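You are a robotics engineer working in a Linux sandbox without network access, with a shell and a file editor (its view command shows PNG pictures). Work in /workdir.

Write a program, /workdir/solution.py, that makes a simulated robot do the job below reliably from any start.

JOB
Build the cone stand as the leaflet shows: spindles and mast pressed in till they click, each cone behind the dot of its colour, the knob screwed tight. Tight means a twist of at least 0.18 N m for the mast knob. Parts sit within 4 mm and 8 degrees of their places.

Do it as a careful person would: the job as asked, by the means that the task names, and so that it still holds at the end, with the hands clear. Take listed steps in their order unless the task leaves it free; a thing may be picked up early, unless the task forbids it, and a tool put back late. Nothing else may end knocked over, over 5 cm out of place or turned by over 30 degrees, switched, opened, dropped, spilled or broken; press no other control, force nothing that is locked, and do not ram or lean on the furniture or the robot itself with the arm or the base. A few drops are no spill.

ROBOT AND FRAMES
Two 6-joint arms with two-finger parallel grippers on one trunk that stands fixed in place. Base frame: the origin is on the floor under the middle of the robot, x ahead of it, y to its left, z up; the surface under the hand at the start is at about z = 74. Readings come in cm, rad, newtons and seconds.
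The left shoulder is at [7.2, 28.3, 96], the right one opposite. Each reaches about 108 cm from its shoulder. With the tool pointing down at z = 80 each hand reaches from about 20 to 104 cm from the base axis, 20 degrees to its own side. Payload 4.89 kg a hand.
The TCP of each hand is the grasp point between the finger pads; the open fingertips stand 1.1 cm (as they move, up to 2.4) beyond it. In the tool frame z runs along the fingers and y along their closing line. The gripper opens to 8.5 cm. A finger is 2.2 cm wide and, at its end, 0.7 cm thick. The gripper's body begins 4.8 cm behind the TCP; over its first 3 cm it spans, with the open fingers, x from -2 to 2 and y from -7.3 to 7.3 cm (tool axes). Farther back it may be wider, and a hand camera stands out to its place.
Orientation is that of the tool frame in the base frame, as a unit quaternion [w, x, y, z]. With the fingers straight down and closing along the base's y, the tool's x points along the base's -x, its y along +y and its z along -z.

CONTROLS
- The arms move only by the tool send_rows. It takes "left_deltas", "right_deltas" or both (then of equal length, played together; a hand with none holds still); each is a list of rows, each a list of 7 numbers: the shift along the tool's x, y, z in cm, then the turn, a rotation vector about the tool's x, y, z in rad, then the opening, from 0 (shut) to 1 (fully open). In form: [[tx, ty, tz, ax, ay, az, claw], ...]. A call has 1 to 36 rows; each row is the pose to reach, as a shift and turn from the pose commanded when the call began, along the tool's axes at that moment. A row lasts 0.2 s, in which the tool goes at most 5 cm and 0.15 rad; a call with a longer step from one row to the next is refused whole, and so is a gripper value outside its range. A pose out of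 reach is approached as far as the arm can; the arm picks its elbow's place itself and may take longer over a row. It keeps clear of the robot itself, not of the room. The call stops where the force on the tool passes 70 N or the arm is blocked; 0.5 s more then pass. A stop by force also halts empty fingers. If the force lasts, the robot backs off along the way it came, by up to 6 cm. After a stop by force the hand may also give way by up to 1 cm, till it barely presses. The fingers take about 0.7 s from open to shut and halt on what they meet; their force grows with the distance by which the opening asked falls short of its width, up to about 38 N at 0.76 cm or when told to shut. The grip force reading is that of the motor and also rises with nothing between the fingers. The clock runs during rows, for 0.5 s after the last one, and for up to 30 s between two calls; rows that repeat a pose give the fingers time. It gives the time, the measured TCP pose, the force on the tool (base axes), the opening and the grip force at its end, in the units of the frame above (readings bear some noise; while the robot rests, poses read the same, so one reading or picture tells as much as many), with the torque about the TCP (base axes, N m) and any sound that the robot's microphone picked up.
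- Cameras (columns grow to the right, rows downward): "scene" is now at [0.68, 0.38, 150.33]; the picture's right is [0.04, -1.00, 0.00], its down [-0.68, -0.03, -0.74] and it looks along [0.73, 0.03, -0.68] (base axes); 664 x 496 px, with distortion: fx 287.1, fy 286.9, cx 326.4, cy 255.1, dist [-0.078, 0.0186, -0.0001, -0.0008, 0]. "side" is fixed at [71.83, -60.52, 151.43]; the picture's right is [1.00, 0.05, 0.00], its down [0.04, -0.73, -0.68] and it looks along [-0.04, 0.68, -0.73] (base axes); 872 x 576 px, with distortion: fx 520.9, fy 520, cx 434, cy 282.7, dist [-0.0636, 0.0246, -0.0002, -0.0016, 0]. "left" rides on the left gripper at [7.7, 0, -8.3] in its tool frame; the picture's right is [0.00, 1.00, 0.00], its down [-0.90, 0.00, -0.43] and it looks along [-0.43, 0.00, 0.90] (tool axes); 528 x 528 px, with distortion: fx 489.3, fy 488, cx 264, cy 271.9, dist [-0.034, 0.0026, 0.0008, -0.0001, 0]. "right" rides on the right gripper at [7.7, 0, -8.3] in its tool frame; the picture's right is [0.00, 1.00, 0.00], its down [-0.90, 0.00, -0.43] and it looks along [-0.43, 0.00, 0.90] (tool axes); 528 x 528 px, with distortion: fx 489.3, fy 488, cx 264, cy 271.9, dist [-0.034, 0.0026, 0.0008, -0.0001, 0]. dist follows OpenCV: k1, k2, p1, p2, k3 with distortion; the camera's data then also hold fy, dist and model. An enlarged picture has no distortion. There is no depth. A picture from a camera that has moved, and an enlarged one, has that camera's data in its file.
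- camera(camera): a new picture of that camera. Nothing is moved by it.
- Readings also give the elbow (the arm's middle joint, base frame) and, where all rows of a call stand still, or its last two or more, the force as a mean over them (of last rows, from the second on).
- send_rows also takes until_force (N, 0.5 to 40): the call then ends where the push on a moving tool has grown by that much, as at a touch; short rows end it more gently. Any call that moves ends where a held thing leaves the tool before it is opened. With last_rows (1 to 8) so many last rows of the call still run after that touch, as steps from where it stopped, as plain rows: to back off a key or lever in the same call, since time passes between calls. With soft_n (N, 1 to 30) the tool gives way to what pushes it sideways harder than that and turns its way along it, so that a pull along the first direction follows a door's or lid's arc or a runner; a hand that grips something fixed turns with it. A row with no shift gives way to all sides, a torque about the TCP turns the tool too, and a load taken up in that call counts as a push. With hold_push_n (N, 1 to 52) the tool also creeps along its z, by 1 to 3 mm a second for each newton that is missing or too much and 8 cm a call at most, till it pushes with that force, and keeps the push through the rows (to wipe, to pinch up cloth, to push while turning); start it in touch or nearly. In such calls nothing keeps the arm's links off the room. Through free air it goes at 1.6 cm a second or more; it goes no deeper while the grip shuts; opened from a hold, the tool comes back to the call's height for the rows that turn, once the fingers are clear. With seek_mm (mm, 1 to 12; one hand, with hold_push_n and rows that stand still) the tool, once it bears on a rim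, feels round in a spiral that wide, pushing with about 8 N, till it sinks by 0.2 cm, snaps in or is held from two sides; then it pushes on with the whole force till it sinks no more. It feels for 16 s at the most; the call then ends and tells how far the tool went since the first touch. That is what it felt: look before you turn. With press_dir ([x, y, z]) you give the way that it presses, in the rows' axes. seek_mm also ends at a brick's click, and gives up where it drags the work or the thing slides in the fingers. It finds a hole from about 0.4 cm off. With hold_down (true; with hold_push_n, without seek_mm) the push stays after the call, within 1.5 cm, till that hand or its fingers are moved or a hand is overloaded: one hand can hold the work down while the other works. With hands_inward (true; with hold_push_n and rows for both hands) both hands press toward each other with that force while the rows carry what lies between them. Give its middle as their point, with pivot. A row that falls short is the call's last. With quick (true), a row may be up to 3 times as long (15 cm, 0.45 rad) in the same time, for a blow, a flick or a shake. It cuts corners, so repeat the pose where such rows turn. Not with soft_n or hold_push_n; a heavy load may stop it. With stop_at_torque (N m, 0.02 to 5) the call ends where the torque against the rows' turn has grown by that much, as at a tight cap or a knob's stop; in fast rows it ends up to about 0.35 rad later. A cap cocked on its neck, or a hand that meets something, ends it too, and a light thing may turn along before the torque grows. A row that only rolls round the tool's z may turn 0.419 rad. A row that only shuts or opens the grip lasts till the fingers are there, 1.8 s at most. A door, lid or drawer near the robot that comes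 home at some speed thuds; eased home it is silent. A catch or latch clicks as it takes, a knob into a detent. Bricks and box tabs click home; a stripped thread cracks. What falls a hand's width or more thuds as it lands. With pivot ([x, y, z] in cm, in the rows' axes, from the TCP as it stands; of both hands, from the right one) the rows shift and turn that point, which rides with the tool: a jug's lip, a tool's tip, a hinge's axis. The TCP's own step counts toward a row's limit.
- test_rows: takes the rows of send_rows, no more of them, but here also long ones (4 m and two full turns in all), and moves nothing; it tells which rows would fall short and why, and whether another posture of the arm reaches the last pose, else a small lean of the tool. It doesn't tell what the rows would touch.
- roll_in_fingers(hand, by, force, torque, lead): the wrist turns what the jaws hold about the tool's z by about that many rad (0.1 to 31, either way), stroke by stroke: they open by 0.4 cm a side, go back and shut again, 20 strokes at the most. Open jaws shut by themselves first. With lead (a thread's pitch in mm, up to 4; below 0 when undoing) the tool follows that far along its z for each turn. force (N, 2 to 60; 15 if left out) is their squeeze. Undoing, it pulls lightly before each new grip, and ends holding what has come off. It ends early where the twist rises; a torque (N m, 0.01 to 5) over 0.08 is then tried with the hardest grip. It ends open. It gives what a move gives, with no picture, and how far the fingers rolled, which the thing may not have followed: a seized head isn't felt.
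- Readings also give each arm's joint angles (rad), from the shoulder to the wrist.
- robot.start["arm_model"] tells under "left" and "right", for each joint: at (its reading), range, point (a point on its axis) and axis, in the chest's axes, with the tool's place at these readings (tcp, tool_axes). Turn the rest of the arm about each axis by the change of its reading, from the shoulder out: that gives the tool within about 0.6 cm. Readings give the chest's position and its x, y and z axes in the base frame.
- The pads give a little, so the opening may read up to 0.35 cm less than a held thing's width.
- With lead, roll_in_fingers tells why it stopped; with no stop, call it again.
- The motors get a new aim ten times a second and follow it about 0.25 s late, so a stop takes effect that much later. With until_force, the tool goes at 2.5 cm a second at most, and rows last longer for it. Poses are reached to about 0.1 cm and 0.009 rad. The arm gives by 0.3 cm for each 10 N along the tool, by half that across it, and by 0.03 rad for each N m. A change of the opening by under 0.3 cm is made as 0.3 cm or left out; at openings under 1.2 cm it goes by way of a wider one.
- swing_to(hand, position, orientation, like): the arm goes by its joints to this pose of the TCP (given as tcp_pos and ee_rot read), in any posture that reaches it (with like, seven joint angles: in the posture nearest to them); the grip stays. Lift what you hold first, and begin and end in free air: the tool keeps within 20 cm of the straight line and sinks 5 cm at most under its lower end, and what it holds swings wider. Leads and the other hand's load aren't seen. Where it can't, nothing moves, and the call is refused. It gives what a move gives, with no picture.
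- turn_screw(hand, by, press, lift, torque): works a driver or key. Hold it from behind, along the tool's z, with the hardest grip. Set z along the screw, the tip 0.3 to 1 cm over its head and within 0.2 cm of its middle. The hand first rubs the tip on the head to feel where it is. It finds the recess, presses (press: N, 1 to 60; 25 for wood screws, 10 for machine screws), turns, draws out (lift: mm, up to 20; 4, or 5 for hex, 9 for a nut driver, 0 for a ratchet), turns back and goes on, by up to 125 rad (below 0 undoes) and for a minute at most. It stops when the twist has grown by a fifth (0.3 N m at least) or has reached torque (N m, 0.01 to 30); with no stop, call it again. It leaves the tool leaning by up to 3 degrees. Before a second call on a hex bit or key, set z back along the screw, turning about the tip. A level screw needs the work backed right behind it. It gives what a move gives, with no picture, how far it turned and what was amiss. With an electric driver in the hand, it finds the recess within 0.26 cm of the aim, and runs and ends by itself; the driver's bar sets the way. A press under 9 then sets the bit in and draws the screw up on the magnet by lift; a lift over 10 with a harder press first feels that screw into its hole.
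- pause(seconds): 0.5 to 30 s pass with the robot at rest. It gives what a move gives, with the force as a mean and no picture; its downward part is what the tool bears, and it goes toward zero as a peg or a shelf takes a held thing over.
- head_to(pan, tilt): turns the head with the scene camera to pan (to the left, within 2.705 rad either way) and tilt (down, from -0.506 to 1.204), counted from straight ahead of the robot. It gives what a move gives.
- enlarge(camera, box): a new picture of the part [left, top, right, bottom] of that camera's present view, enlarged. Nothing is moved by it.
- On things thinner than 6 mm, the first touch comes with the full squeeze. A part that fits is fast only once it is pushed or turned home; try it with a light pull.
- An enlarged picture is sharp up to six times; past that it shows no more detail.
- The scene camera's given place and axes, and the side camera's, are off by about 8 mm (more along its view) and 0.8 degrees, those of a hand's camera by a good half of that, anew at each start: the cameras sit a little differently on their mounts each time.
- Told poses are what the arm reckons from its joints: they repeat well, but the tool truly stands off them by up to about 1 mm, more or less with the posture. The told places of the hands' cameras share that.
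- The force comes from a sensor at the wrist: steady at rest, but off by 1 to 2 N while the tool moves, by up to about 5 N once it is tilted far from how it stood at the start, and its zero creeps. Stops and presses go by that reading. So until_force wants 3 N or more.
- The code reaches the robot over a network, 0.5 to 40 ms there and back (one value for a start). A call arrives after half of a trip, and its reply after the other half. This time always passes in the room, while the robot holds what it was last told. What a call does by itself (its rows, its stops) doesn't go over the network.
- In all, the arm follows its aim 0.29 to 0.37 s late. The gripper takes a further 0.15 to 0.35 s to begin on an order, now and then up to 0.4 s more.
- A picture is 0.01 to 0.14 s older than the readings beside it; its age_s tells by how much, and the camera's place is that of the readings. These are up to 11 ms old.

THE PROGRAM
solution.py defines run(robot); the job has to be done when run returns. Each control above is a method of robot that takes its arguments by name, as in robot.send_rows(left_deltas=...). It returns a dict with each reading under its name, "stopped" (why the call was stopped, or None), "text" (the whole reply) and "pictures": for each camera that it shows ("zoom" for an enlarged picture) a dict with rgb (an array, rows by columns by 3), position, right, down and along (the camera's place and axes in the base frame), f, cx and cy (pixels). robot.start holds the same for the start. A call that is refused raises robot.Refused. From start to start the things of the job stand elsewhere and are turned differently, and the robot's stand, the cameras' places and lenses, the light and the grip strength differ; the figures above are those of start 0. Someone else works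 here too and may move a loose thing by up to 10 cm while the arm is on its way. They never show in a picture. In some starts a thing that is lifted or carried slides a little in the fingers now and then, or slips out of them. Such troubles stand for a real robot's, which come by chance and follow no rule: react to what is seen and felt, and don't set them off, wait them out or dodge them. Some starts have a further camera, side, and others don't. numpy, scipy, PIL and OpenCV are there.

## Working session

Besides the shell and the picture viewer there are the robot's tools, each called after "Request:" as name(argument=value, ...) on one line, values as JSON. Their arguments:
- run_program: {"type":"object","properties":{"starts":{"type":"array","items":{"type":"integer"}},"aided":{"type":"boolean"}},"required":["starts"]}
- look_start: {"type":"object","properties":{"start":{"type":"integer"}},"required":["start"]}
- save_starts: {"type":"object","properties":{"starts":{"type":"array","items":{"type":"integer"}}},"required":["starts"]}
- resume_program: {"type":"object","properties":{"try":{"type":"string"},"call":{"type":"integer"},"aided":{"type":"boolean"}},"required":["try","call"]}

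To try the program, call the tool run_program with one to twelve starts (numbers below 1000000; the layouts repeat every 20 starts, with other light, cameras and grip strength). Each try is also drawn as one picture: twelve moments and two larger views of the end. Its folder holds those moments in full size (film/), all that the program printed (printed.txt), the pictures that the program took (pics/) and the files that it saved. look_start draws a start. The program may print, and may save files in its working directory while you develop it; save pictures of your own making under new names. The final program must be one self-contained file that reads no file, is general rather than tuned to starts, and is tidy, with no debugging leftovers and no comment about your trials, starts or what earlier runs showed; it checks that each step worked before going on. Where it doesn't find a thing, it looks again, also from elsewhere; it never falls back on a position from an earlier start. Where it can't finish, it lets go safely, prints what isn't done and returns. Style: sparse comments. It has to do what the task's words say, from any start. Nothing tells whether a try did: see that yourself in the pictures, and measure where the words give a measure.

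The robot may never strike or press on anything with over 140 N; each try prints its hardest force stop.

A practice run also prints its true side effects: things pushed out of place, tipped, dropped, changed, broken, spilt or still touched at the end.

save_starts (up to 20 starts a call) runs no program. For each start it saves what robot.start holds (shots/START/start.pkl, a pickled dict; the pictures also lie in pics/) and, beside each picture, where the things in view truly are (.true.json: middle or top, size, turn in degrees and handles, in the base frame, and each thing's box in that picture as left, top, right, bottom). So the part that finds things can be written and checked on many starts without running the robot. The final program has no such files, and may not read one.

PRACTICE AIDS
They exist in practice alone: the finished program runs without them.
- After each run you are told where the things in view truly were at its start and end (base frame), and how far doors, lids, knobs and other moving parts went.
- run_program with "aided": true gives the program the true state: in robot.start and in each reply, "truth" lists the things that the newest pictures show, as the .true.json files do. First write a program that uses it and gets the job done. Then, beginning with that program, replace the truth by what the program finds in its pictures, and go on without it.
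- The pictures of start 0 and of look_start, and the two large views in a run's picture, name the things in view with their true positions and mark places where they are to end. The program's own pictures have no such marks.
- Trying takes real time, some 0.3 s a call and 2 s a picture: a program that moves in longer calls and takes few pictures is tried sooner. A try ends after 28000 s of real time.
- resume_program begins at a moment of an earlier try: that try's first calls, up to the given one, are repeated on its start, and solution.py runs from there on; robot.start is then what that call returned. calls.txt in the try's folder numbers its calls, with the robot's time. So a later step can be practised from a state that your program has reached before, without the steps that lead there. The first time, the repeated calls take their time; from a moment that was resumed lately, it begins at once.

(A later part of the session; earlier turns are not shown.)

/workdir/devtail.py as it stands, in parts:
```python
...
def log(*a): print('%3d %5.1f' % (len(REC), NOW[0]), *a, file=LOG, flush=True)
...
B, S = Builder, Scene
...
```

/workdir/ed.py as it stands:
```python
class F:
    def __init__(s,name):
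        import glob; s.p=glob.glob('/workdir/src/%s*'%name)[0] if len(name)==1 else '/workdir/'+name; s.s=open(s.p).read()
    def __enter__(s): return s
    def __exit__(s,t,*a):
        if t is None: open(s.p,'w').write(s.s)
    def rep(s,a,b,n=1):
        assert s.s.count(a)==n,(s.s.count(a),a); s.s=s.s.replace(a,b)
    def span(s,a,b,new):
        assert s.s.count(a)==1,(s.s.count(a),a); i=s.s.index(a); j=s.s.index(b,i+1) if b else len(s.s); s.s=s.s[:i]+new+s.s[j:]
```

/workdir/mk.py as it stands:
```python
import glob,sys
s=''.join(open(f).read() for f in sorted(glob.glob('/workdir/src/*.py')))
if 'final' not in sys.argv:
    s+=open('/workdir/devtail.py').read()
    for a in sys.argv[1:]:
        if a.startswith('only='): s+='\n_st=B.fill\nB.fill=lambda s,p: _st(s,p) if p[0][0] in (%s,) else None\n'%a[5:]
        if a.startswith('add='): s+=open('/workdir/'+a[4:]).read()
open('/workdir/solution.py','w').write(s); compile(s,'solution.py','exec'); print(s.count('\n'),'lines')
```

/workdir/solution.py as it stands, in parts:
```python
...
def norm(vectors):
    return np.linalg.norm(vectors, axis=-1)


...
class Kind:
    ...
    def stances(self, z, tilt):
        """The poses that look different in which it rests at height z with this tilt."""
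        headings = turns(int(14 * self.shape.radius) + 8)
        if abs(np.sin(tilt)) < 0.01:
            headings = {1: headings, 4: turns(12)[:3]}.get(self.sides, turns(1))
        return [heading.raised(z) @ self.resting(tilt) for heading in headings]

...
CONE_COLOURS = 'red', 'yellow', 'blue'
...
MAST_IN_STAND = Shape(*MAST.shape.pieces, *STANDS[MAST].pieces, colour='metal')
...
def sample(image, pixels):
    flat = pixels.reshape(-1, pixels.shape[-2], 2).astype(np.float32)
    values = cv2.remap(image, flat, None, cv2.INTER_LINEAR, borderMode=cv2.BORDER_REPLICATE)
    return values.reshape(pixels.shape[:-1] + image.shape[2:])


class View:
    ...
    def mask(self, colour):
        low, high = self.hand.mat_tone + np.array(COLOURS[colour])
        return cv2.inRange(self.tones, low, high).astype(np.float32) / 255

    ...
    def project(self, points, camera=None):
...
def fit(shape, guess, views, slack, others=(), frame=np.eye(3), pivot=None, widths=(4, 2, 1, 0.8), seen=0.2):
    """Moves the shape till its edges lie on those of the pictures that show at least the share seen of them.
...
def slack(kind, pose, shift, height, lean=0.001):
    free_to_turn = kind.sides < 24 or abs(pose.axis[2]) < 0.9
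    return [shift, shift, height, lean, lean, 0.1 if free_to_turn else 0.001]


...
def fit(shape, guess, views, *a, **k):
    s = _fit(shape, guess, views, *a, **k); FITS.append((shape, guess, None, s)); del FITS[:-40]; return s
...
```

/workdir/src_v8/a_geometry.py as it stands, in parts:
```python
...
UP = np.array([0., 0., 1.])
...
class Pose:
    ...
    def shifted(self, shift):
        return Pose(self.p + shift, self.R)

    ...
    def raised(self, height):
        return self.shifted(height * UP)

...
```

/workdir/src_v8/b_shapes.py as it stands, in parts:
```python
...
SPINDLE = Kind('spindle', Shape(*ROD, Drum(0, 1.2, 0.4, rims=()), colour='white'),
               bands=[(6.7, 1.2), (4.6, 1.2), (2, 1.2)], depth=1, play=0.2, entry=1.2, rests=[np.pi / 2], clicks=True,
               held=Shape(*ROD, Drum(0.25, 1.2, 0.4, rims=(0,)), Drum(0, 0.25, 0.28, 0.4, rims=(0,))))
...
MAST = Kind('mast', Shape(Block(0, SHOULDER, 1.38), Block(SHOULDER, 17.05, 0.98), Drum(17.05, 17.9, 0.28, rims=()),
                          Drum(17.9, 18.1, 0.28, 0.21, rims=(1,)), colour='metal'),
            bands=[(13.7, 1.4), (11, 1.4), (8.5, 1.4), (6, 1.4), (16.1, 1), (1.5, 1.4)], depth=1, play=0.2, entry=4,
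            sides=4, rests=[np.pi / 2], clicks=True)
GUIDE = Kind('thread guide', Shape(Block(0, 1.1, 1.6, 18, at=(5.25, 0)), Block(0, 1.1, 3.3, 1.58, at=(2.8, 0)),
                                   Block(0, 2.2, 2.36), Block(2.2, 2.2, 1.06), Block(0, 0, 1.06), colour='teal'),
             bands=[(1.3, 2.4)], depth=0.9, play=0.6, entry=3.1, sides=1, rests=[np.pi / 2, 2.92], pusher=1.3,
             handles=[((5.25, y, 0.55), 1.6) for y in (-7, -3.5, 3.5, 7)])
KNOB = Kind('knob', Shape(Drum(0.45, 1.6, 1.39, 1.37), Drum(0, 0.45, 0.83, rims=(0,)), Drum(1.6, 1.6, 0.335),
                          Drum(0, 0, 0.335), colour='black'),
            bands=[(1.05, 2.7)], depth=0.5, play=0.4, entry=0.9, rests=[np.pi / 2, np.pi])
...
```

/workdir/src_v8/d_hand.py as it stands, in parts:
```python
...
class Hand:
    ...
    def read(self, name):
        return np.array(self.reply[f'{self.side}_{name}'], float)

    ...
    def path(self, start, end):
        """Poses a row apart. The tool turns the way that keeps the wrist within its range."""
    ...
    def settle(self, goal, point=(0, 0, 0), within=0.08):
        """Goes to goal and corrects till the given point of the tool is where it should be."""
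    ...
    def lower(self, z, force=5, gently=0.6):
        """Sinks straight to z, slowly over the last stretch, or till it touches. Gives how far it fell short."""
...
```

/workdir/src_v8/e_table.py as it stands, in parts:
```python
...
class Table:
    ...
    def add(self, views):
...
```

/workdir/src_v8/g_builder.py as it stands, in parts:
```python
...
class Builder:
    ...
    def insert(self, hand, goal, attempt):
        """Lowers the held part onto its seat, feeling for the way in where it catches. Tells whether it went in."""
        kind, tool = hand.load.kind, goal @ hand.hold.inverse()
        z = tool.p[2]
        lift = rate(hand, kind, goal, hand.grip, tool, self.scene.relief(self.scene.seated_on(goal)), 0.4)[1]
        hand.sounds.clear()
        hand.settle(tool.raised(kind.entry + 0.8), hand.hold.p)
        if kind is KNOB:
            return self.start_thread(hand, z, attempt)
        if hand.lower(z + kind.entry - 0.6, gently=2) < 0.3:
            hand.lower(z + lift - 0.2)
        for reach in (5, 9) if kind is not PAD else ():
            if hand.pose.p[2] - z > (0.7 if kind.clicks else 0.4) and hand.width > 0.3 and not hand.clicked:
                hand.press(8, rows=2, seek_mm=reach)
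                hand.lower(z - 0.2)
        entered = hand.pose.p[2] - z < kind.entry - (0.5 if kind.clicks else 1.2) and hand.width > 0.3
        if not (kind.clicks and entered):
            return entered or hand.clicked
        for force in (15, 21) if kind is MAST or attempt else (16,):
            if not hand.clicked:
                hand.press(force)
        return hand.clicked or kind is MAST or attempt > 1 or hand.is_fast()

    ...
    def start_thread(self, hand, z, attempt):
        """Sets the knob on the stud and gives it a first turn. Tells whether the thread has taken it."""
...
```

```bash
cd /workdir && p(){ echo "== $1"; awk -v a=$2 -v b=$3 '$1>=a && $1<=b' runs/$1/log.txt | grep -v ' cam ' | sed -E 's/ +/ /g; s/-0\. /0 /g; s/ \([0-9.]+s\)//; s/the force on the tool changed.*//' | cut -c1-190; }; p 028_start73 51 70; p 032_start73 152 172; p 024_start17 70 92
```

```text
== 028_start73
 51 101.7 check_hold hold [ 0.01 -0.03 8.14] ax[0 0 -1.] yaw180 0.48/0.36 n16 first0.42 best0.47 ERR[ 0.15 -0.06 0.01] tilt0 yaw-122.0
 51 101.7 track_base [69.92 7.12 74.03] ax[ 0. 0 1.] yaw-93 m[0.73] w[0.7]
 52 103.2 mv l 3 [-0.14 0. 1.17 0. 0 0 0. ] -> [68.85 14.69 84.62] F [0.3 0. 1.7] Tz 0.0 w 1.16
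 53 104.4 mv l 3 [-0.02 0.11 0.04 0. 0. 0. 0. ] -> [68.96 14.79 84.5 ] F [-0.3 -0.3 1.6] Tz -0.01 w 1.16
 54 107.1 mv l 10 [0.01 0.01 1.32 0. 0. 0. 0. ] until_force=5 -> [68.94 14.83 83.17] F [-0.5 0.9 1.4] Tz 0.01 w 1.16
 55 108.9 mv l 6 [0. 0.01 0.79 0. 0. 0. 0. ] until_force=5 -> [68.96 14.8 82.65] F [-0.3 -0.5 2.6] Tz 0.0 w 1.16 stopped in row 6 (left hand): 
 56 111.2 mv l 8 [0. 0. 0. 0. 0. 0. 0.] hold_push_n=16 -> [69. 14.74 82.58] F [-1.7 0.1 16.8] Tz 0.01 w 1.16
 57 112.8 mv l 5 [0. 0. 0. 0. 0. 0. 0.] hold_push_n=3.5 -> [68.98 14.78 83.88] F [-0.1 -0.3 0.8] Tz -0.01 w 1.16
 57 112.8 is_fast False
 57 112.8 insert False try0 left1.30 []
 58 114.5 mv l 5 [-0.05 -0.07 -9.77 0 0. 0 0. ] -> [68.96 14.8 93.63] F [-0.5 -0.7 0.6] Tz 0.0 w 1.16
 59 115.8 mv l 3 [ 0.05 -0.09 -0.02 -0.01 0. 0 0. ] -> [68.88 14.68 93.62] F [-0.2 -0.1 1. ] Tz -0.01 w 1.16
 60 117.4 mv l 5 [ 0.02 0.03 7.84 0. 0 0. 0. ] -> [68.94 14.75 85.78] F [-0.4 -0.1 0.9] Tz 0.02 w 1.16
 61 117.4 check_hold hold [ 0.08 -0.03 8.11] ax[-0.01 0 -1. ] yaw-180 0.53/0.48 n16 first0.50 best0.58 ERR[ 0.13 -0.1 -0.03] tilt0 yaw-122.0
 61 117.4 track_base [69.91 7.11 74.03] ax[ 0. 0 1.] yaw-93 m[0.74] w[0.7]
 62 118.9 mv l 3 [ 0.05 -0.05 1.24 0 0 0. 0. ] -> [68.85 14.67 84.53] F [-0.2 -0.2 1.8] Tz 0.01 w 1.16
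 63 121.8 mv l 11 [ 0.02 0 1.39 0. 0. 0. 0. ] until_force=5 -> [68.85 14.68 83.17] F [0. 0. 0.8] Tz 0.02 w 1.16
 64 123.6 mv l 6 [ 0.01 0 0.83 0. 0. 0. 0. ] until_force=5 -> [68.88 14.68 82.64] F [-0.2 -0.5 1.4] Tz 0.02 w 1.16 stopped in row 6 (left hand): 
 65 125.8 mv l 8 [0. 0. 0. 0. 0. 0. 0.] hold_push_n=15 -> [68.93 14.7 82.52] F [-3.6 1.4 14.3] Tz 0.01 w 1.16 heard: snap
 65 125.8 insert True try1 left-0.02 ['snap']
 66 127.7 mv l 1 [0. 0. 0. 0. 0. 0. 0.34] -> [68.91 14.7 82.51] F [-0.2 -0.3 1.4] Tz 0.02 w 2.89
 67 129.1 mv l 4 [-0.1 0. -5.6 0. 0. 0 0.34] -> [68.93 14.73 87.43] F [-0.9 -0.3 1. ] Tz -0.01 w 2.89
 68 130.4 mv l 3 [0 -0.03 -0.68 0. 0. 0 0.34] -> [68.83 14.71 88.13] F [-0.8 0.1 1.2] Tz 0.0 w 2.89
 69 130.4 track_base [69.91 7.13 73.98] ax[ 0. 0 1.] yaw-93 m[0.67] w[0.61]
 69 130.4 sits True m[0.54] w[0.41] off[ 0.05 -0.02 0.01]
 69 130.4 finish ==== DONE spindle
 69 130.4 ways_to_take ('spindle', 18, np.float64(0.6))
 69 130.4 plan spindle left z6.7 tilt0.00 w1.2/2.9 [62.75 38.96 82.57] ax[0 0 -1.] yaw-165
 70 133.4 mv l 10 [13.26 21.17 -2.16 0 0.02 -0.58 0.34] -> [62.76 38.91 90.12] F [-0.1 -0.2 1.8] Tz 0.01 w 2.89
== 032_start73
152 326.9 check_hold hold [ 0.01 -0.03 8.08] ax[0 0 -1.] yaw-180 0.49/0.44 n16 first0.46 best0.50 ERR[ 0.06 -0.03 -0.06] tilt0 yaw-122.0
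152 326.9 track_base [69.8 7.14 73.95] ax[0. 0. 1.] yaw-93 m[0.63] w[0.59]
153 328.4 mv l 3 [ 0.06 0.05 1.28 0. -0.01 0 0. ] -> [68.04 -0.2 84.37] F [0. 0.3 1.6] Tz 0.03 w 1.16
154 331.0 mv l 10 [ 0.01 0 1.33 0. 0. 0. 0. ] until_force=5 -> [68.05 -0.25 83.1 ] F [-0.2 0.1 1.8] Tz 0.03 w 1.16
155 332.8 mv l 6 [ 0.01 0 0.86 0. 0. 0. 0. ] until_force=5 -> [68.01 -0.24 82.55] F [ 0. -0.1 2.5] Tz 0.02 w 1.16 stopped in row 6 (left hand): 
156 335.1 mv l 8 [0. 0. 0. 0. 0. 0. 0.] hold_push_n=16 -> [68.08 -0.27 82.52] F [-1.3 1. 15.4] Tz 0.02 w 1.16
157 336.7 mv l 5 [0. 0. 0. 0. 0. 0. 0.] hold_push_n=3.5 -> [68.02 -0.24 83.78] F [-0.4 0.4 1.4] Tz 0.01 w 1.16
157 336.7 is_fast False
157 336.7 insert False try0 left1.34 []
158 338.4 mv l 5 [-0.06 0.01 -9.82 0. 0. 0. 0. ] -> [68.04 -0.19 93.64] F [-0.7 -0.1 0.7] Tz 0.01 w 1.16
159 339.7 mv l 3 [ 0.01 -0.05 0.04 0. 0. 0 0. ] -> [68.04 -0.19 93.63] F [-0.8 0. 0.3] Tz 0.0 w 1.16
160 341.3 mv l 5 [ 0.05 -0.06 8. 0. 0. 0 0. ] -> [67.93 -0.33 85.56] F [0.2 0.2 1.4] Tz 0.03 w 1.16
161 341.3 check_hold hold [ 0.01 -0.06 8.09] ax[-0.01 0. -1. ] yaw-180 0.50/0.44 n16 first0.47 best0.47 ERR[ 0.14 -0.09 -0.13] tilt0 yaw-121.0
161 341.3 track_base [69.8 7.14 73.93] ax[0. 0. 1.] yaw-93 m[0.64] w[0.61]
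162 342.8 mv l 3 [-0.04 0.12 1.14 -0.01 0 0. 0. ] -> [68.06 -0.24 84.41] F [ 0.1 -0.1 0.8] Tz 0.02 w 1.16
163 345.6 mv l 11 [0. 0.01 1.39 0. 0. 0. 0. ] until_force=5 -> [68.03 -0.22 83.04] F [0. 0.3 1.6] Tz 0.03 w 1.16
164 347.5 mv l 6 [0. 0. 0.82 0. 0. 0. 0. ] until_force=5 -> [68.07 -0.24 82.55] F [0.1 0.1 2.1] Tz 0.02 w 1.16 stopped in row 6 (left hand): 
165 349.8 mv l 8 [0. 0. 0. 0. 0. 0. 0.] hold_push_n=15 -> [68.1 -0.26 82.4 ] F [-0.6 0.2 12.9] Tz 0.04 w 1.16 heard: snap
165 349.8 insert True try1 left-0.02 ['snap']
166 351.4 mv l 1 [0. 0. 0. 0. 0. 0. 0.34] -> [68.09 -0.26 82.4 ] F [-0.3 0.4 1.1] Tz 0.02 w 2.89
167 352.9 mv l 4 [-0.05 -0.02 -5.62 0 0. 0. 0.34] -> [68.05 -0.24 87.45] F [-0.1 0. 1.1] Tz -0.01 w 2.89
168 352.9 track_base [69.81 7.15 73.95] ax[0. 0. 1.] yaw-93 m[0.59] w[0.57]
168 352.9 sits True m[0.61] w[0.49] off[ 0.09 -0.07 -0.14]
168 352.9 finish ==== DONE spindle
168 352.9 ways_to_take ('felt pad', 26, np.float64(2.6))
168 352.9 plan felt pad left z0.3 tilt0.00 w5.4/7.1 [71.52 25.32 78.01] ax[0 0 -1.] yaw180
169 355.9 mv l 10 [ 4.48 25.4 -0.17 0 0.01 -0.31 0.84] -> [71.55 25.32 87.53] F [-0.6 0.2 1.5] Tz 0.0 w 7.11
170 355.9 examine felt pad [71.69 25.26 76.44] ax[0. 0. 1.] yaw-0 m[0.59 0.62] w[0.55 0.57] tint1.00 ERR[ 0.09 -0.04 -0.06] tilt0 yaw-89.0
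171 359.9 mv l 5 [-0.03 -0.02 7.69 0. 0. 0. 0.84] until_force=7 -> [71.53 25.32 79.81] F [ 0.3 -0.1 1.6] Tz 0.04 w 7.07
172 359.9 examine felt pad [71.68 25.25 76.5 ] ax[0. 0. 1.] yaw-0 m[0.55 0.61] w[0.52 0.59] tint1.00 ERR[ 0.08 -0.05 0 ] tilt0 yaw-89.0
== 024_start17
 70 135.5 check_hold hold [ 0.08 -0.02 8.09] ax[-0.01 0 -1. ] yaw180 0.33/0.29 n16 first0.31 best0.37 ERR[ 0.16 -0.08 -0.05] tilt2 yaw-108.0
 70 135.5 track_base [74.62 -3.05 74.08] ax[0. 0. 1.] yaw-95 m[0.83] w[0.76]
 71 137.1 mv l 3 [ 0.07 0.05 1.17 0. 0 0 0. ] -> [73.27 -2.89 84.62] F [ 0.3 -0.3 0.1] Tz 0.0 w 1.2
 72 139.8 mv l 11 [0.01 0.01 1.45 0. 0. 0. 0. ] until_force=5 -> [73.28 -2.87 83.64] F [0.2 0.1 0.8] Tz 0.0 w 1.2 stopped in row 11 (left hand): 
 73 157.1 mv l 2 [0. 0. 0. 0. 0. 0. 0.] hold_push_n=8 seek_mm=5 -> [73.69 -3.2 83.46] F [4.4 2.7 6.8] Tz -0.02 w 1.16 the left tool went since the first touch: [0.4, -0.31, -0.18]
 74 158.1 mv l 6 [ 0.02 0 1.09 0. 0. 0. 0. ] until_force=5 -> [73.66 -3.22 83.47] F [ 0. 0.3 -0.1] Tz 0.0 w 1.16 stopped in row 2 (left hand): 
 75 175.4 mv l 2 [0. 0. 0. 0. 0. 0. 0.] hold_push_n=8 seek_mm=9 -> [73.95 -2.85 83.32] F [-0.6 -1.2 9. ] Tz 0.02 w 1.16 the left tool went since the first touch: [0.38, 0.39, -0.15]
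 76 176.6 mv l 6 [0.01 0.01 0.95 0. 0. 0. 0. ] until_force=5 -> [73.94 -2.88 83.33] F [0.7 0. 1.2] Tz 0.0 w 1.16 stopped in row 3 (left hand): 
 76 176.6 insert False try0 left0.76 []
 77 178.3 mv l 5 [ -0.09 -0.05 -10.36 0 0. 0 0. ] -> [74.01 -2.84 93.67] F [ 0. 0. -0.3] Tz -0.02 w 1.16
 78 179.6 mv l 3 [ 0.69 -0.33 -0.03 0 0 -0.02 0. ] -> [73.29 -2.9 93.63] F [ 0.6 0.2 -0.4] Tz 0.0 w 1.16
 79 181.3 mv l 5 [ 0.09 0.02 7.86 0 0 0. 0. ] -> [73.2 -2.82 85.83] F [0.1 0.5 0.2] Tz 0.01 w 1.16
 80 181.3 check_hold hold [ 1.41 -0.06 7.68] ax[-0.22 0. -0.98] yaw-180 0.48/0.38 n16 first0.09 best0.43 ERR[ 0.04 -0.11 -0.06] tilt12 yaw-93.0
 80 181.3 track_base [74.61 -3.04 74.06] ax[0. 0. 1.] yaw-95 m[0.83] w[0.77]
 81 183.0 mv l 4 [ 0.28 -0.06 1.56 0 -0.21 0. 0. ] -> [72.96 -2.84 84.29] F [-0.2 0.4 0. ] Tz 0.01 w 1.16
 82 185.9 mv l 11 [ 0.32 -0.01 1.39 0. 0. 0. 0. ] until_force=5 -> [72.96 -2.84 82.87] F [-0.2 0.2 0. ] Tz 0.01 w 1.16
 83 187.9 mv l 6 [ 0.18 0 0.79 0. 0. 0. 0. ] until_force=5 -> [72.98 -2.84 82.3 ] F [-0.1 0.1 1. ] Tz 0.02 w 1.16 stopped in row 6 (left hand): 
 84 190.2 mv l 8 [0. 0. 0. 0. 0. 0. 0.] hold_push_n=15 -> [72.98 -2.84 82.21] F [-2.6 1.9 14.7] Tz 0.02 w 1.16 heard: snap
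 84 190.2 insert True try1 left-0.05 ['snap']
 85 192.0 mv l 1 [0. 0. 0. 0. 0. 0. 0.34] -> [72.98 -2.83 82.2 ] F [-0.2 -0.2 0.1] Tz 0.03 w 2.92
 86 193.5 mv l 4 [-1.3 0.02 -5.76 0. 0. 0 0.34] -> [72.99 -2.82 87.28] F [-0.2 -0.3 -1.1] Tz 0.0 w 2.92
 87 194.8 mv l 3 [-0.18 -0.01 -0.81 0. 0. 0 0.34] -> [72.99 -2.81 88.1 ] F [-0.3 -0.1 -1.5] Tz 0.0 w 2.92
 88 194.8 track_base [74.61 -3.04 74.06] ax[0. 0. 1.] yaw-95 m[0.71] w[0.64]
 88 194.8 sits True m[0.48] w[0.4] off[ 0.02 -0.01 0.02]
 88 194.8 finish ==== DONE spindle
 88 194.8 ways_to_take ('spindle', 14, np.float64(0.8))
 88 194.8 plan spindle left z6.7 tilt0.00 w1.2/2.9 [82.06 30.28 82.48] ax[0 0 -1.] yaw180
 89 198.2 mv l 12 [ 2.22 34.21 -2.29 -0.03 0.22 -0.34 0.34] -> [81.96 30.25 90.03] F [-0.2 -0.3 -0.2] Tz 0.0 w 2.92
 90 198.2 examine spindle [82.1 30.24 74.44] ax[0. 0. 1.] yaw-0 m[0.67 0.67] w[0.5 0.49] tint1.00 ERR[ 0.09 -0.06 -0.06] tilt0 yaw-88.0
 91 200.9 mv l 4 [ 0.02 -0.01 4.17 0. 0. 0. 0.34] until_force=7 -> [81.96 30.24 85.88] F [0.1 0.1 0.2] Tz 0.0 w 2.92
 92 200.9 examine spindle [82.12 30.26 74.43] ax[0. 0. 1.] yaw0 m[0.61 0.6 ] w[0.51 0.51] tint1.00 ERR[ 0.11 -0.04 -0.07] tilt0 yaw-88.0
```

```bash
cd /workdir && cat > /tmp/e2.py <<'EOF'
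from ed import F
with F('g') as f:
    f.rep('''        hand.settle(tool.raised(kind.entry + 0.8), hand.hold.p)
        if kind is KNOB:
            return self.start_thread(hand, z, attempt)
        if hand.lower(z + kind.entry - 0.6, gently=2) < 0.3:
            hand.lower(z + lift - 0.2)
        for reach''','''        for offset in 0, 0.25, -0.25, 0:  # Along the fingers' faces, where sliding would only swing the part.
            hand.settle(tool.raised(kind.entry + 0.8).shifted(offset * np.cross(tool.R[:, 1], UP)), hand.hold.p)
            if kind is KNOB:
                return self.start_thread(hand, z, attempt)
            if hand.lower(z + kind.entry - 0.6, gently=2) < 0.3:
                hand.lower(z + lift - 0.2)
                break
        for reach''')
EOF
python3 - <<'EOF'
import sys; sys.path.insert(0,'/workdir'); exec(open('/tmp/e2.py').read())
EOF
cat > x_bias.py <<'EOF'

CAP = 700
_ch = B.check_hold
BI = itertools.cycle([(0.28, 0), (-0.28, 0.05), (0.35, -0.08), (-0.2, 0.12), (0.05, 0.25)])
SEEN = set()
def ch(s, h, v):
    _ch(s, h, v)
    if id(h.load) not in SEEN:
        if not SEEN:
            for _ in range(int(1000 * abs(h.mat_tone[2])) % 5): next(BI)
        SEEN.add(id(h.load)); b = next(BI); h.hold = h.hold.shifted([*b, 0]); log('BIAS', b)
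B.check_hold = ch
_fill = B.fill
B.fill = lambda s, p: _fill(s, p) if p[0][0] in (SPINDLE, MAST, GUIDE) else None
EOF
python3 mk.py add=x_bias.py
```

```text
1902 lines
```

Request:
run_program(starts=[73,17,56,19], aided=true)

```text
start 73: the program ran to its end; ended at 311 s after 169 calls; force stops 0; side effects: none; picture: runs/033_start73/film.png
truly, at the start (base frame, cm): cone stand base middle [69.8, 7.2, 76.8], turned -93.0 degrees; felt pad middle [63.1, 25.1, 76.8], turned -89.0 degrees; cone holder middle [59.4, 43.0, 75.5], turned 68.0 degrees; felt pad middle [71.6, 25.3, 76.8], turned -89.0 degrees; cone holder middle [71.4, 33.3, 77.2], turned -89.0 degrees; felt pad middle [80.1, 25.5, 76.8], turned -89.0 degrees; cone holder middle [83.3, 46.9, 75.5], turned -100.0 degrees; embroidery cone middle [69.3, -11.4, 79.0], turned -87.0 degrees; embroidery cone middle [78.1, -11.0, 79.0], turned -87.0 degrees; embroidery cone middle [60.5, -11.8, 79.0], turned -87.0 degrees; thread guide middle [70.1, -27.1, 75.9], turned 3.0 degrees; spindle middle [62.8, 38.9, 78.6], turned -89.0 degrees; spindle middle [71.3, 39.1, 78.6], turned -89.0 degrees; spindle middle [79.8, 39.3, 78.6], turned -89.0 degrees; square mast middle [79.7, -18.2, 83.8], turned -87.0 degrees; mast knob middle [60.8, -21.1, 75.6], turned -87.0 degrees
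truly, at the end (base frame, cm): cone stand base middle [69.8, 7.2, 76.8], turned -93.0 degrees; felt pad middle [63.1, 25.1, 76.8], turned -89.0 degrees; cone holder middle [59.4, 43.0, 75.5], turned 68.0 degrees; felt pad middle [71.6, 25.3, 76.8], turned -89.0 degrees; cone holder middle [71.4, 33.3, 77.2], turned -89.0 degrees; felt pad middle [80.1, 25.5, 76.8], turned -89.0 degrees; cone holder middle [83.3, 46.9, 75.5], turned -100.0 degrees; embroidery cone middle [69.3, -11.4, 79.0], turned -87.0 degrees; embroidery cone middle [78.1, -11.0, 79.0], turned -87.0 degrees; embroidery cone middle [60.5, -11.8, 79.0], turned -87.0 degrees; thread guide middle [71.2, 7.1, 91.7], turned -93.0 degrees; spindle middle [68.4, 7.2, 78.5], turned -122.0 degrees; spindle middle [68.8, 14.7, 78.5], turned -122.0 degrees; spindle middle [68.0, -0.3, 78.5], turned -122.0 degrees; square mast middle [73.6, 6.9, 84.7], turned -93.0 degrees; mast knob middle [60.8, -21.1, 75.6], turned -87.0 degrees

start 17: the program ran to its end; ended at 315 s after 157 calls; force stops 0; side effects: none; picture: runs/033_start17/film.png
truly, at the start (base frame, cm): cone stand base middle [74.6, -3.0, 76.8], turned -95.0 degrees; felt pad middle [65.5, 16.0, 76.8], turned -88.0 degrees; cone holder middle [90.5, 23.6, 75.5], turned 146.0 degrees; felt pad middle [73.9, 16.3, 76.8], turned -88.0 degrees; cone holder middle [73.7, 24.3, 77.2], turned -88.0 degrees; felt pad middle [82.4, 16.5, 76.8], turned -88.0 degrees; cone holder middle [63.1, 0.7, 75.5], turned 124.0 degrees; embroidery cone middle [72.7, -23.6, 79.0], turned -90.0 degrees; embroidery cone middle [81.5, -23.6, 79.0], turned -90.0 degrees; embroidery cone middle [62.5, -23.6, 79.0], turned -94.0 degrees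; thread guide middle [72.7, -39.3, 75.9], turned 0.0 degrees; spindle middle [65.0, 29.8, 78.6], turned -88.0 degrees; spindle middle [73.5, 30.1, 78.6], turned -88.0 degrees; spindle middle [82.0, 30.3, 78.6], turned -88.0 degrees; square mast middle [82.7, -30.9, 83.8], turned -90.0 degrees; mast knob middle [63.7, -32.9, 75.6], turned -90.0 degrees
truly, at the end (base frame, cm): cone stand base middle [74.6, -3.0, 76.8], turned -95.0 degrees; felt pad middle [65.4, 16.0, 76.8], turned -88.0 degrees; cone holder middle [90.5, 23.6, 75.5], turned 146.0 degrees; felt pad middle [73.9, 16.2, 76.8], turned -88.0 degrees; cone holder middle [73.7, 24.2, 77.2], turned -88.0 degrees; felt pad middle [82.4, 16.5, 76.8], turned -88.0 degrees; cone holder middle [63.1, 0.7, 75.5], turned 124.0 degrees; embroidery cone middle [72.7, -23.6, 79.0], turned -90.0 degrees; embroidery cone middle [81.5, -23.6, 79.0], turned -90.0 degrees; embroidery cone middle [62.5, -23.6, 79.0], turned -94.0 degrees; thread guide middle [76.0, -3.1, 91.7], turned -94.0 degrees; spindle middle [73.2, -2.9, 78.5], turned -95.0 degrees; spindle middle [73.9, 4.6, 78.5], turned -108.0 degrees; spindle middle [72.6, -10.3, 78.5], turned -124.0 degrees; square mast middle [78.4, -3.3, 84.7], turned -94.0 degrees; mast knob middle [63.7, -32.9, 75.6], turned -90.0 degrees

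start 56: the program ran to its end; ended at 396 s after 195 calls; force stops 0; side effects: none; picture: runs/033_start56/film.png
truly, at the start (base frame, cm): cone stand base middle [65.4, 0.4, 76.8], turned -81.0 degrees; felt pad middle [54.9, 20.8, 76.8], turned -96.0 degrees; cone holder middle [81.3, 29.2, 75.3], turned -116.0 degrees; felt pad middle [63.4, 20.0, 76.8], turned -96.0 degrees; cone holder middle [64.2, 27.9, 77.2], turned -96.0 degrees; felt pad middle [71.9, 19.1, 76.8], turned -96.0 degrees; cone holder middle [61.2, 40.5, 75.3], turned 154.0 degrees; embroidery cone middle [61.1, -18.9, 79.0], turned -91.0 degrees; embroidery cone middle [69.9, -19.1, 79.0], turned -91.0 degrees; embroidery cone middle [52.3, -18.7, 79.0], turned -91.0 degrees; thread guide middle [60.8, -34.6, 75.9], turned -1.0 degrees; spindle middle [56.3, 34.6, 78.6], turned -96.0 degrees; spindle middle [64.8, 33.7, 78.6], turned -96.0 degrees; spindle middle [73.2, 32.9, 78.6], turned -96.0 degrees; square mast middle [70.9, -26.4, 83.8], turned -91.0 degrees; mast knob middle [51.9, -28.0, 75.6], turned -91.0 degrees
truly, at the end (base frame, cm): cone stand base middle [65.4, 0.4, 76.8], turned -81.0 degrees; felt pad middle [54.9, 20.8, 76.8], turned -96.0 degrees; cone holder middle [81.3, 29.2, 75.3], turned -116.0 degrees; felt pad middle [63.4, 20.0, 76.8], turned -96.0 degrees; cone holder middle [64.2, 27.9, 77.2], turned -96.0 degrees; felt pad middle [71.9, 19.1, 76.8], turned -96.0 degrees; cone holder middle [61.2, 40.5, 75.3], turned 154.0 degrees; embroidery cone middle [61.1, -18.9, 79.0], turned -91.0 degrees; embroidery cone middle [69.9, -19.1, 79.0], turned -91.0 degrees; embroidery cone middle [52.3, -18.7, 79.0], turned -91.0 degrees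; thread guide middle [66.7, 0.6, 91.7], turned -81.0 degrees; spindle middle [65.2, -7.3, 78.5], turned -136.0 degrees; spindle middle [62.8, 7.5, 78.5], turned -117.0 degrees; spindle middle [64.0, 0.1, 78.5], turned -177.0 degrees; square mast middle [69.1, 1.0, 84.7], turned -171.0 degrees; mast knob middle [51.9, -28.0, 75.6], turned -91.0 degrees
147 advance the left hand was stopped: stopped in row 6 (left hand): the held thing left the tool; the commanded pose is now the measured one
148 check_hold the spindle is no longer held
279 advance the right hand was stopped: stopped in row 5 (right hand): the held thing left the tool; the commanded pose is now the measured one
280 check_hold the mast is no longer held

start 19: the program ran to its end; ended at 347 s after 169 calls; force stops 0; side effects: none; picture: runs/033_start19/film.png
truly, at the start (base frame, cm): cone stand base middle [76.4, -0.7, 76.8], turned -86.0 degrees; felt pad middle [68.6, 19.4, 76.8], turned -84.0 degrees; cone holder middle [64.7, -0.2, 75.5], turned -180.0 degrees; felt pad middle [77.0, 20.3, 76.8], turned -84.0 degrees; cone holder middle [76.2, 28.2, 77.2], turned -84.0 degrees; felt pad middle [85.5, 21.1, 76.8], turned -84.0 degrees; cone holder middle [69.4, 28.8, 77.2], turned 27.0 degrees; embroidery cone middle [79.0, -18.2, 79.0], turned -90.0 degrees; embroidery cone middle [88.7, -17.8, 79.0], turned -173.0 degrees; embroidery cone middle [70.2, -18.2, 79.0], turned -90.0 degrees; thread guide middle [79.0, -33.9, 75.9], turned 0.0 degrees; spindle middle [67.2, 33.1, 78.6], turned -84.0 degrees; spindle middle [75.6, 34.0, 78.6], turned -84.0 degrees; spindle middle [84.1, 34.9, 78.6], turned -84.0 degrees; square mast middle [89.0, -25.5, 83.8], turned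 -90.0 degrees; mast knob middle [70.0, -27.5, 75.6], turned -90.0 degrees
truly, at the end (base frame, cm): cone stand base middle [76.4, -0.7, 76.8], turned -86.0 degrees; felt pad middle [68.6, 19.4, 76.8], turned -84.0 degrees; cone holder middle [64.7, -0.2, 75.5], turned -180.0 degrees; felt pad middle [77.0, 20.3, 76.8], turned -84.0 degrees; cone holder middle [76.2, 28.2, 77.2], turned -84.0 degrees; felt pad middle [85.5, 21.1, 76.8], turned -84.0 degrees; cone holder middle [69.4, 28.8, 77.2], turned 27.0 degrees; embroidery cone middle [79.0, -18.2, 79.0], turned -90.0 degrees; embroidery cone middle [88.7, -17.8, 79.0], turned -173.0 degrees; embroidery cone middle [70.2, -18.2, 79.0], turned -90.0 degrees; thread guide middle [77.8, -0.6, 91.7], turned -87.0 degrees; spindle middle [75.0, -0.8, 78.5], turned -101.0 degrees; spindle middle [74.5, 6.7, 78.5], turned -87.0 degrees; spindle middle [75.5, -8.3, 78.5], turned -105.0 degrees; square mast middle [80.2, -0.4, 84.7], turned -87.0 degrees; mast knob middle [70.0, -27.5, 75.6], turned -90.0 degrees
```

```bash
cd /workdir && for s in 73 17 56 19; do echo == $s; grep -E 'BIAS|insert|seek_mm|until_force=5.*stopped|!!' runs/033_start$s/log.txt | sed -E 's/ +/ /g; s/ \([0-9.]+s\)//; s/^ ?([0-9]+) [0-9.]+ mv.*seek_mm=(.).*/SEEK\2/; s/^ ?([0-9]+) [0-9.]+ mv . ([0-9]+) .*stopped.*/stop\2/' | cut -c1-70 | tr '\n' ' ' | sed -E 's/ [0-9]+ [0-9.]+ BIAS/\nBIAS/g'; echo; done
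```

```text
== 73

BIAS (-0.2, 0.12) stop11 stop6  58 112.8 insert False try0 left1.31 []  67 126.8 insert True try1 left-0.21 ['snap'] 
BIAS (0.05, 0.25) stop11 stop10 stop11 stop11 SEEK5  93 174.4 insert True try0 left-0.12 ['snap']
BIAS (0.28, 0) stop10 stop11 stop6 116 213.3 insert True try0 left-0.04 ['snap']
BIAS (-0.28, 0.05) stop11 141 260.5 insert True try0 left-0.38 ['snap']
BIAS (0.35, -0.08) stop11 stop11 stop8 SEEK5 164 301.7 insert True try0 left-0.09 [] 
== 17

BIAS (-0.2, 0.12) stop11 stop11  57 116.4 insert True try0 left-0.25 ['snap'] 
BIAS (0.05, 0.25) stop11 stop11 stop11 stop11 SEEK5  82 175.3 insert True try0 left-0.27 ['snap'] 
BIAS (0.28, 0) stop11 stop11 stop6 107 217.8 insert True try0 left-0.04 ['snap']
BIAS (-0.28, 0.05) stop8 130 262.7 insert True try0 left0.14 ['snap']
BIAS (0.35, -0.08) stop11 stop10 stop8 SEEK5 152 305.4 insert True try0 left-0.05 [] 
== 56

BIAS (-0.28, 0.05) stop11 stop6  59 132.5 insert True try0 left-0.02 ['snap']  69 147.0 !! advance Trouble the left hand was stopped: stopped in row  71 148.3 !! check_hold Trouble the spindle is no longer held 
BIAS (0.35, -0.08) stop11 stop11 stop6  97 201.9 insert True try0 left-0.04 ['snap']
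BIAS (-0.2, 0.12) stop11 stop11 stop11 stop11 SEEK5 stop4 125 253.9 insert True try0 left0.01 ['snap'] 139 279.1 !! advance Trouble the right hand was stopped: stopped in ro 141 280.4 !! check_hold Trouble the mast is no longer held
BIAS (0.05, 0.25) stop11 stop11 stop11 stop11 SEEK5 171 350.1 insert True try0 left-0.05 ['snap']
BIAS (0.28, 0) stop8 SEEK5 190 387.3 insert True try0 left-0.08 [] 
== 19

BIAS (0.35, -0.08) stop11 stop11 stop11 stop11 SEEK5  63 147.8 insert True try0 left-0.09 ['snap'] 
BIAS (-0.2, 0.12) stop11 stop11 stop11 stop11 SEEK5  89 202.4 insert True try0 left-0.04 ['snap']
BIAS (0.05, 0.25) stop10 stop11 stop11 stop10 SEEK5 stop4 118 253.3 insert True try0 left-0.03 ['snap']
BIAS (0.28, 0) stop10 stop11 stop8 145 301.6 insert True try0 left0.14 ['snap']
BIAS (-0.28, 0.05) stop8 SEEK5 164 337.6 insert True try0 left-0.10 [] 
```

```bash
cd /workdir && awk 'length>120{print FILENAME": "FNR": "length": "$0}' src/*.py
```

```text
src/e_table.py: 111: 122:             tried = sum(norm(tool.p - old.p) < 1.5 and abs(tool.R[:, 1] @ old.R[:, 1]) > 0.85 for old in part.tried_grips)
src/f_scene.py: 26: 121:         best = max((fit(shape, guess, views, slack(kind, guess, shift, height), others, **options) for guess in guesses),
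src/f_scene.py: 57: 121:         return [part for part in self.parts if part.seat is None and part.pose is not None and kind in (None, part.kind)]
src/f_scene.py: 173: 123:             stances, look = kind.stances(self.table.z + floor, tilt), MAST_IN_STAND if (kind, tilt) == (MAST, 0) else shape
src/g_builder.py: 145: 122:         """Brings the hand over its grip, measuring the part on the way. Gives the height that the hand has to sink to."""
src/g_builder.py: 491: 121:         votes = {colour: sum(sample(view.mask(colour), view.project(dots)) for view in views) for colour in CONE_COLOURS}
src/g_builder.py: 492: 121:         return max(itertools.permutations(CONE_COLOURS), key=lambda order: sum(votes[c][k] for k, c in enumerate(order)))
```

```bash
cd /workdir && cat > /tmp/e3.py <<'EOF'
from ed import F
with F('e') as f:
    f.rep('''            tried = sum(norm(tool.p - old.p) < 1.5 and abs(tool.R[:, 1] @ old.R[:, 1]) > 0.85 for old in part.tried_grips)
''','''            tried = sum(norm(tool.p - old.p) < 1.5 and abs(tool.R[:, 1] @ old.R[:, 1]) > 0.85
                        for old in part.tried_grips)
''')
with F('f') as f:
    f.rep('''        best = max((fit(shape, guess, views, slack(kind, guess, shift, height), others, **options) for guess in guesses),
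                   key=lambda sighting: sighting.match)
''','''        best = max((fit(shape, guess, views, slack(kind, guess, shift, height), others, **options)
                    for guess in guesses), key=lambda sighting: sighting.match)
''')
    f.rep('''        return [part for part in self.parts if part.seat is None and part.pose is not None and kind in (None, part.kind)]
''','''        return [part for part in self.parts
                if part.seat is None and part.pose is not None and kind in (None, part.kind)]
''')
    f.rep('''            stances, look = kind.stances(self.table.z + floor, tilt), MAST_IN_STAND if (kind, tilt) == (MAST, 0) else shape
''','''            stances = kind.stances(self.table.z + floor, tilt)
            look = MAST_IN_STAND if kind is MAST and tilt == 0 else shape
''')
with F('g') as f:
    f.rep('''Gives the height that the hand has to sink to."""''','''Gives the height to sink to."""''')
    f.rep('''        votes = {colour: sum(sample(view.mask(colour), view.project(dots)) for view in views) for colour in CONE_COLOURS}
        return max(itertools.permutations(CONE_COLOURS), key=lambda order: sum(votes[c][k] for k, c in enumerate(order)))
''','''        votes = {colour: sum(sample(view.mask(colour), view.project(dots)) for view in views)
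                 for colour in CONE_COLOURS}
        return max(itertools.permutations(CONE_COLOURS),
                   key=lambda order: sum(votes[colour][k] for k, colour in enumerate(order)))
''')
EOF
python3 - <<'EOF'
import sys; sys.path.insert(0,'/workdir'); exec(open('/tmp/e3.py').read())
EOF
python3 mk.py final; python3 -m pyflakes solution.py 2>&1 | head; awk 'length>120' solution.py | wc -l; grep -n 'print\|open(\|pickle\|truth' solution.py; cp -r src src_v9; cp solution.py final_v9.py
```

```text
1810 lines
python3.13: No module named pyflakes
0
1807:        print(f'Not finished: {trouble}. Not in place: {left}.')
```

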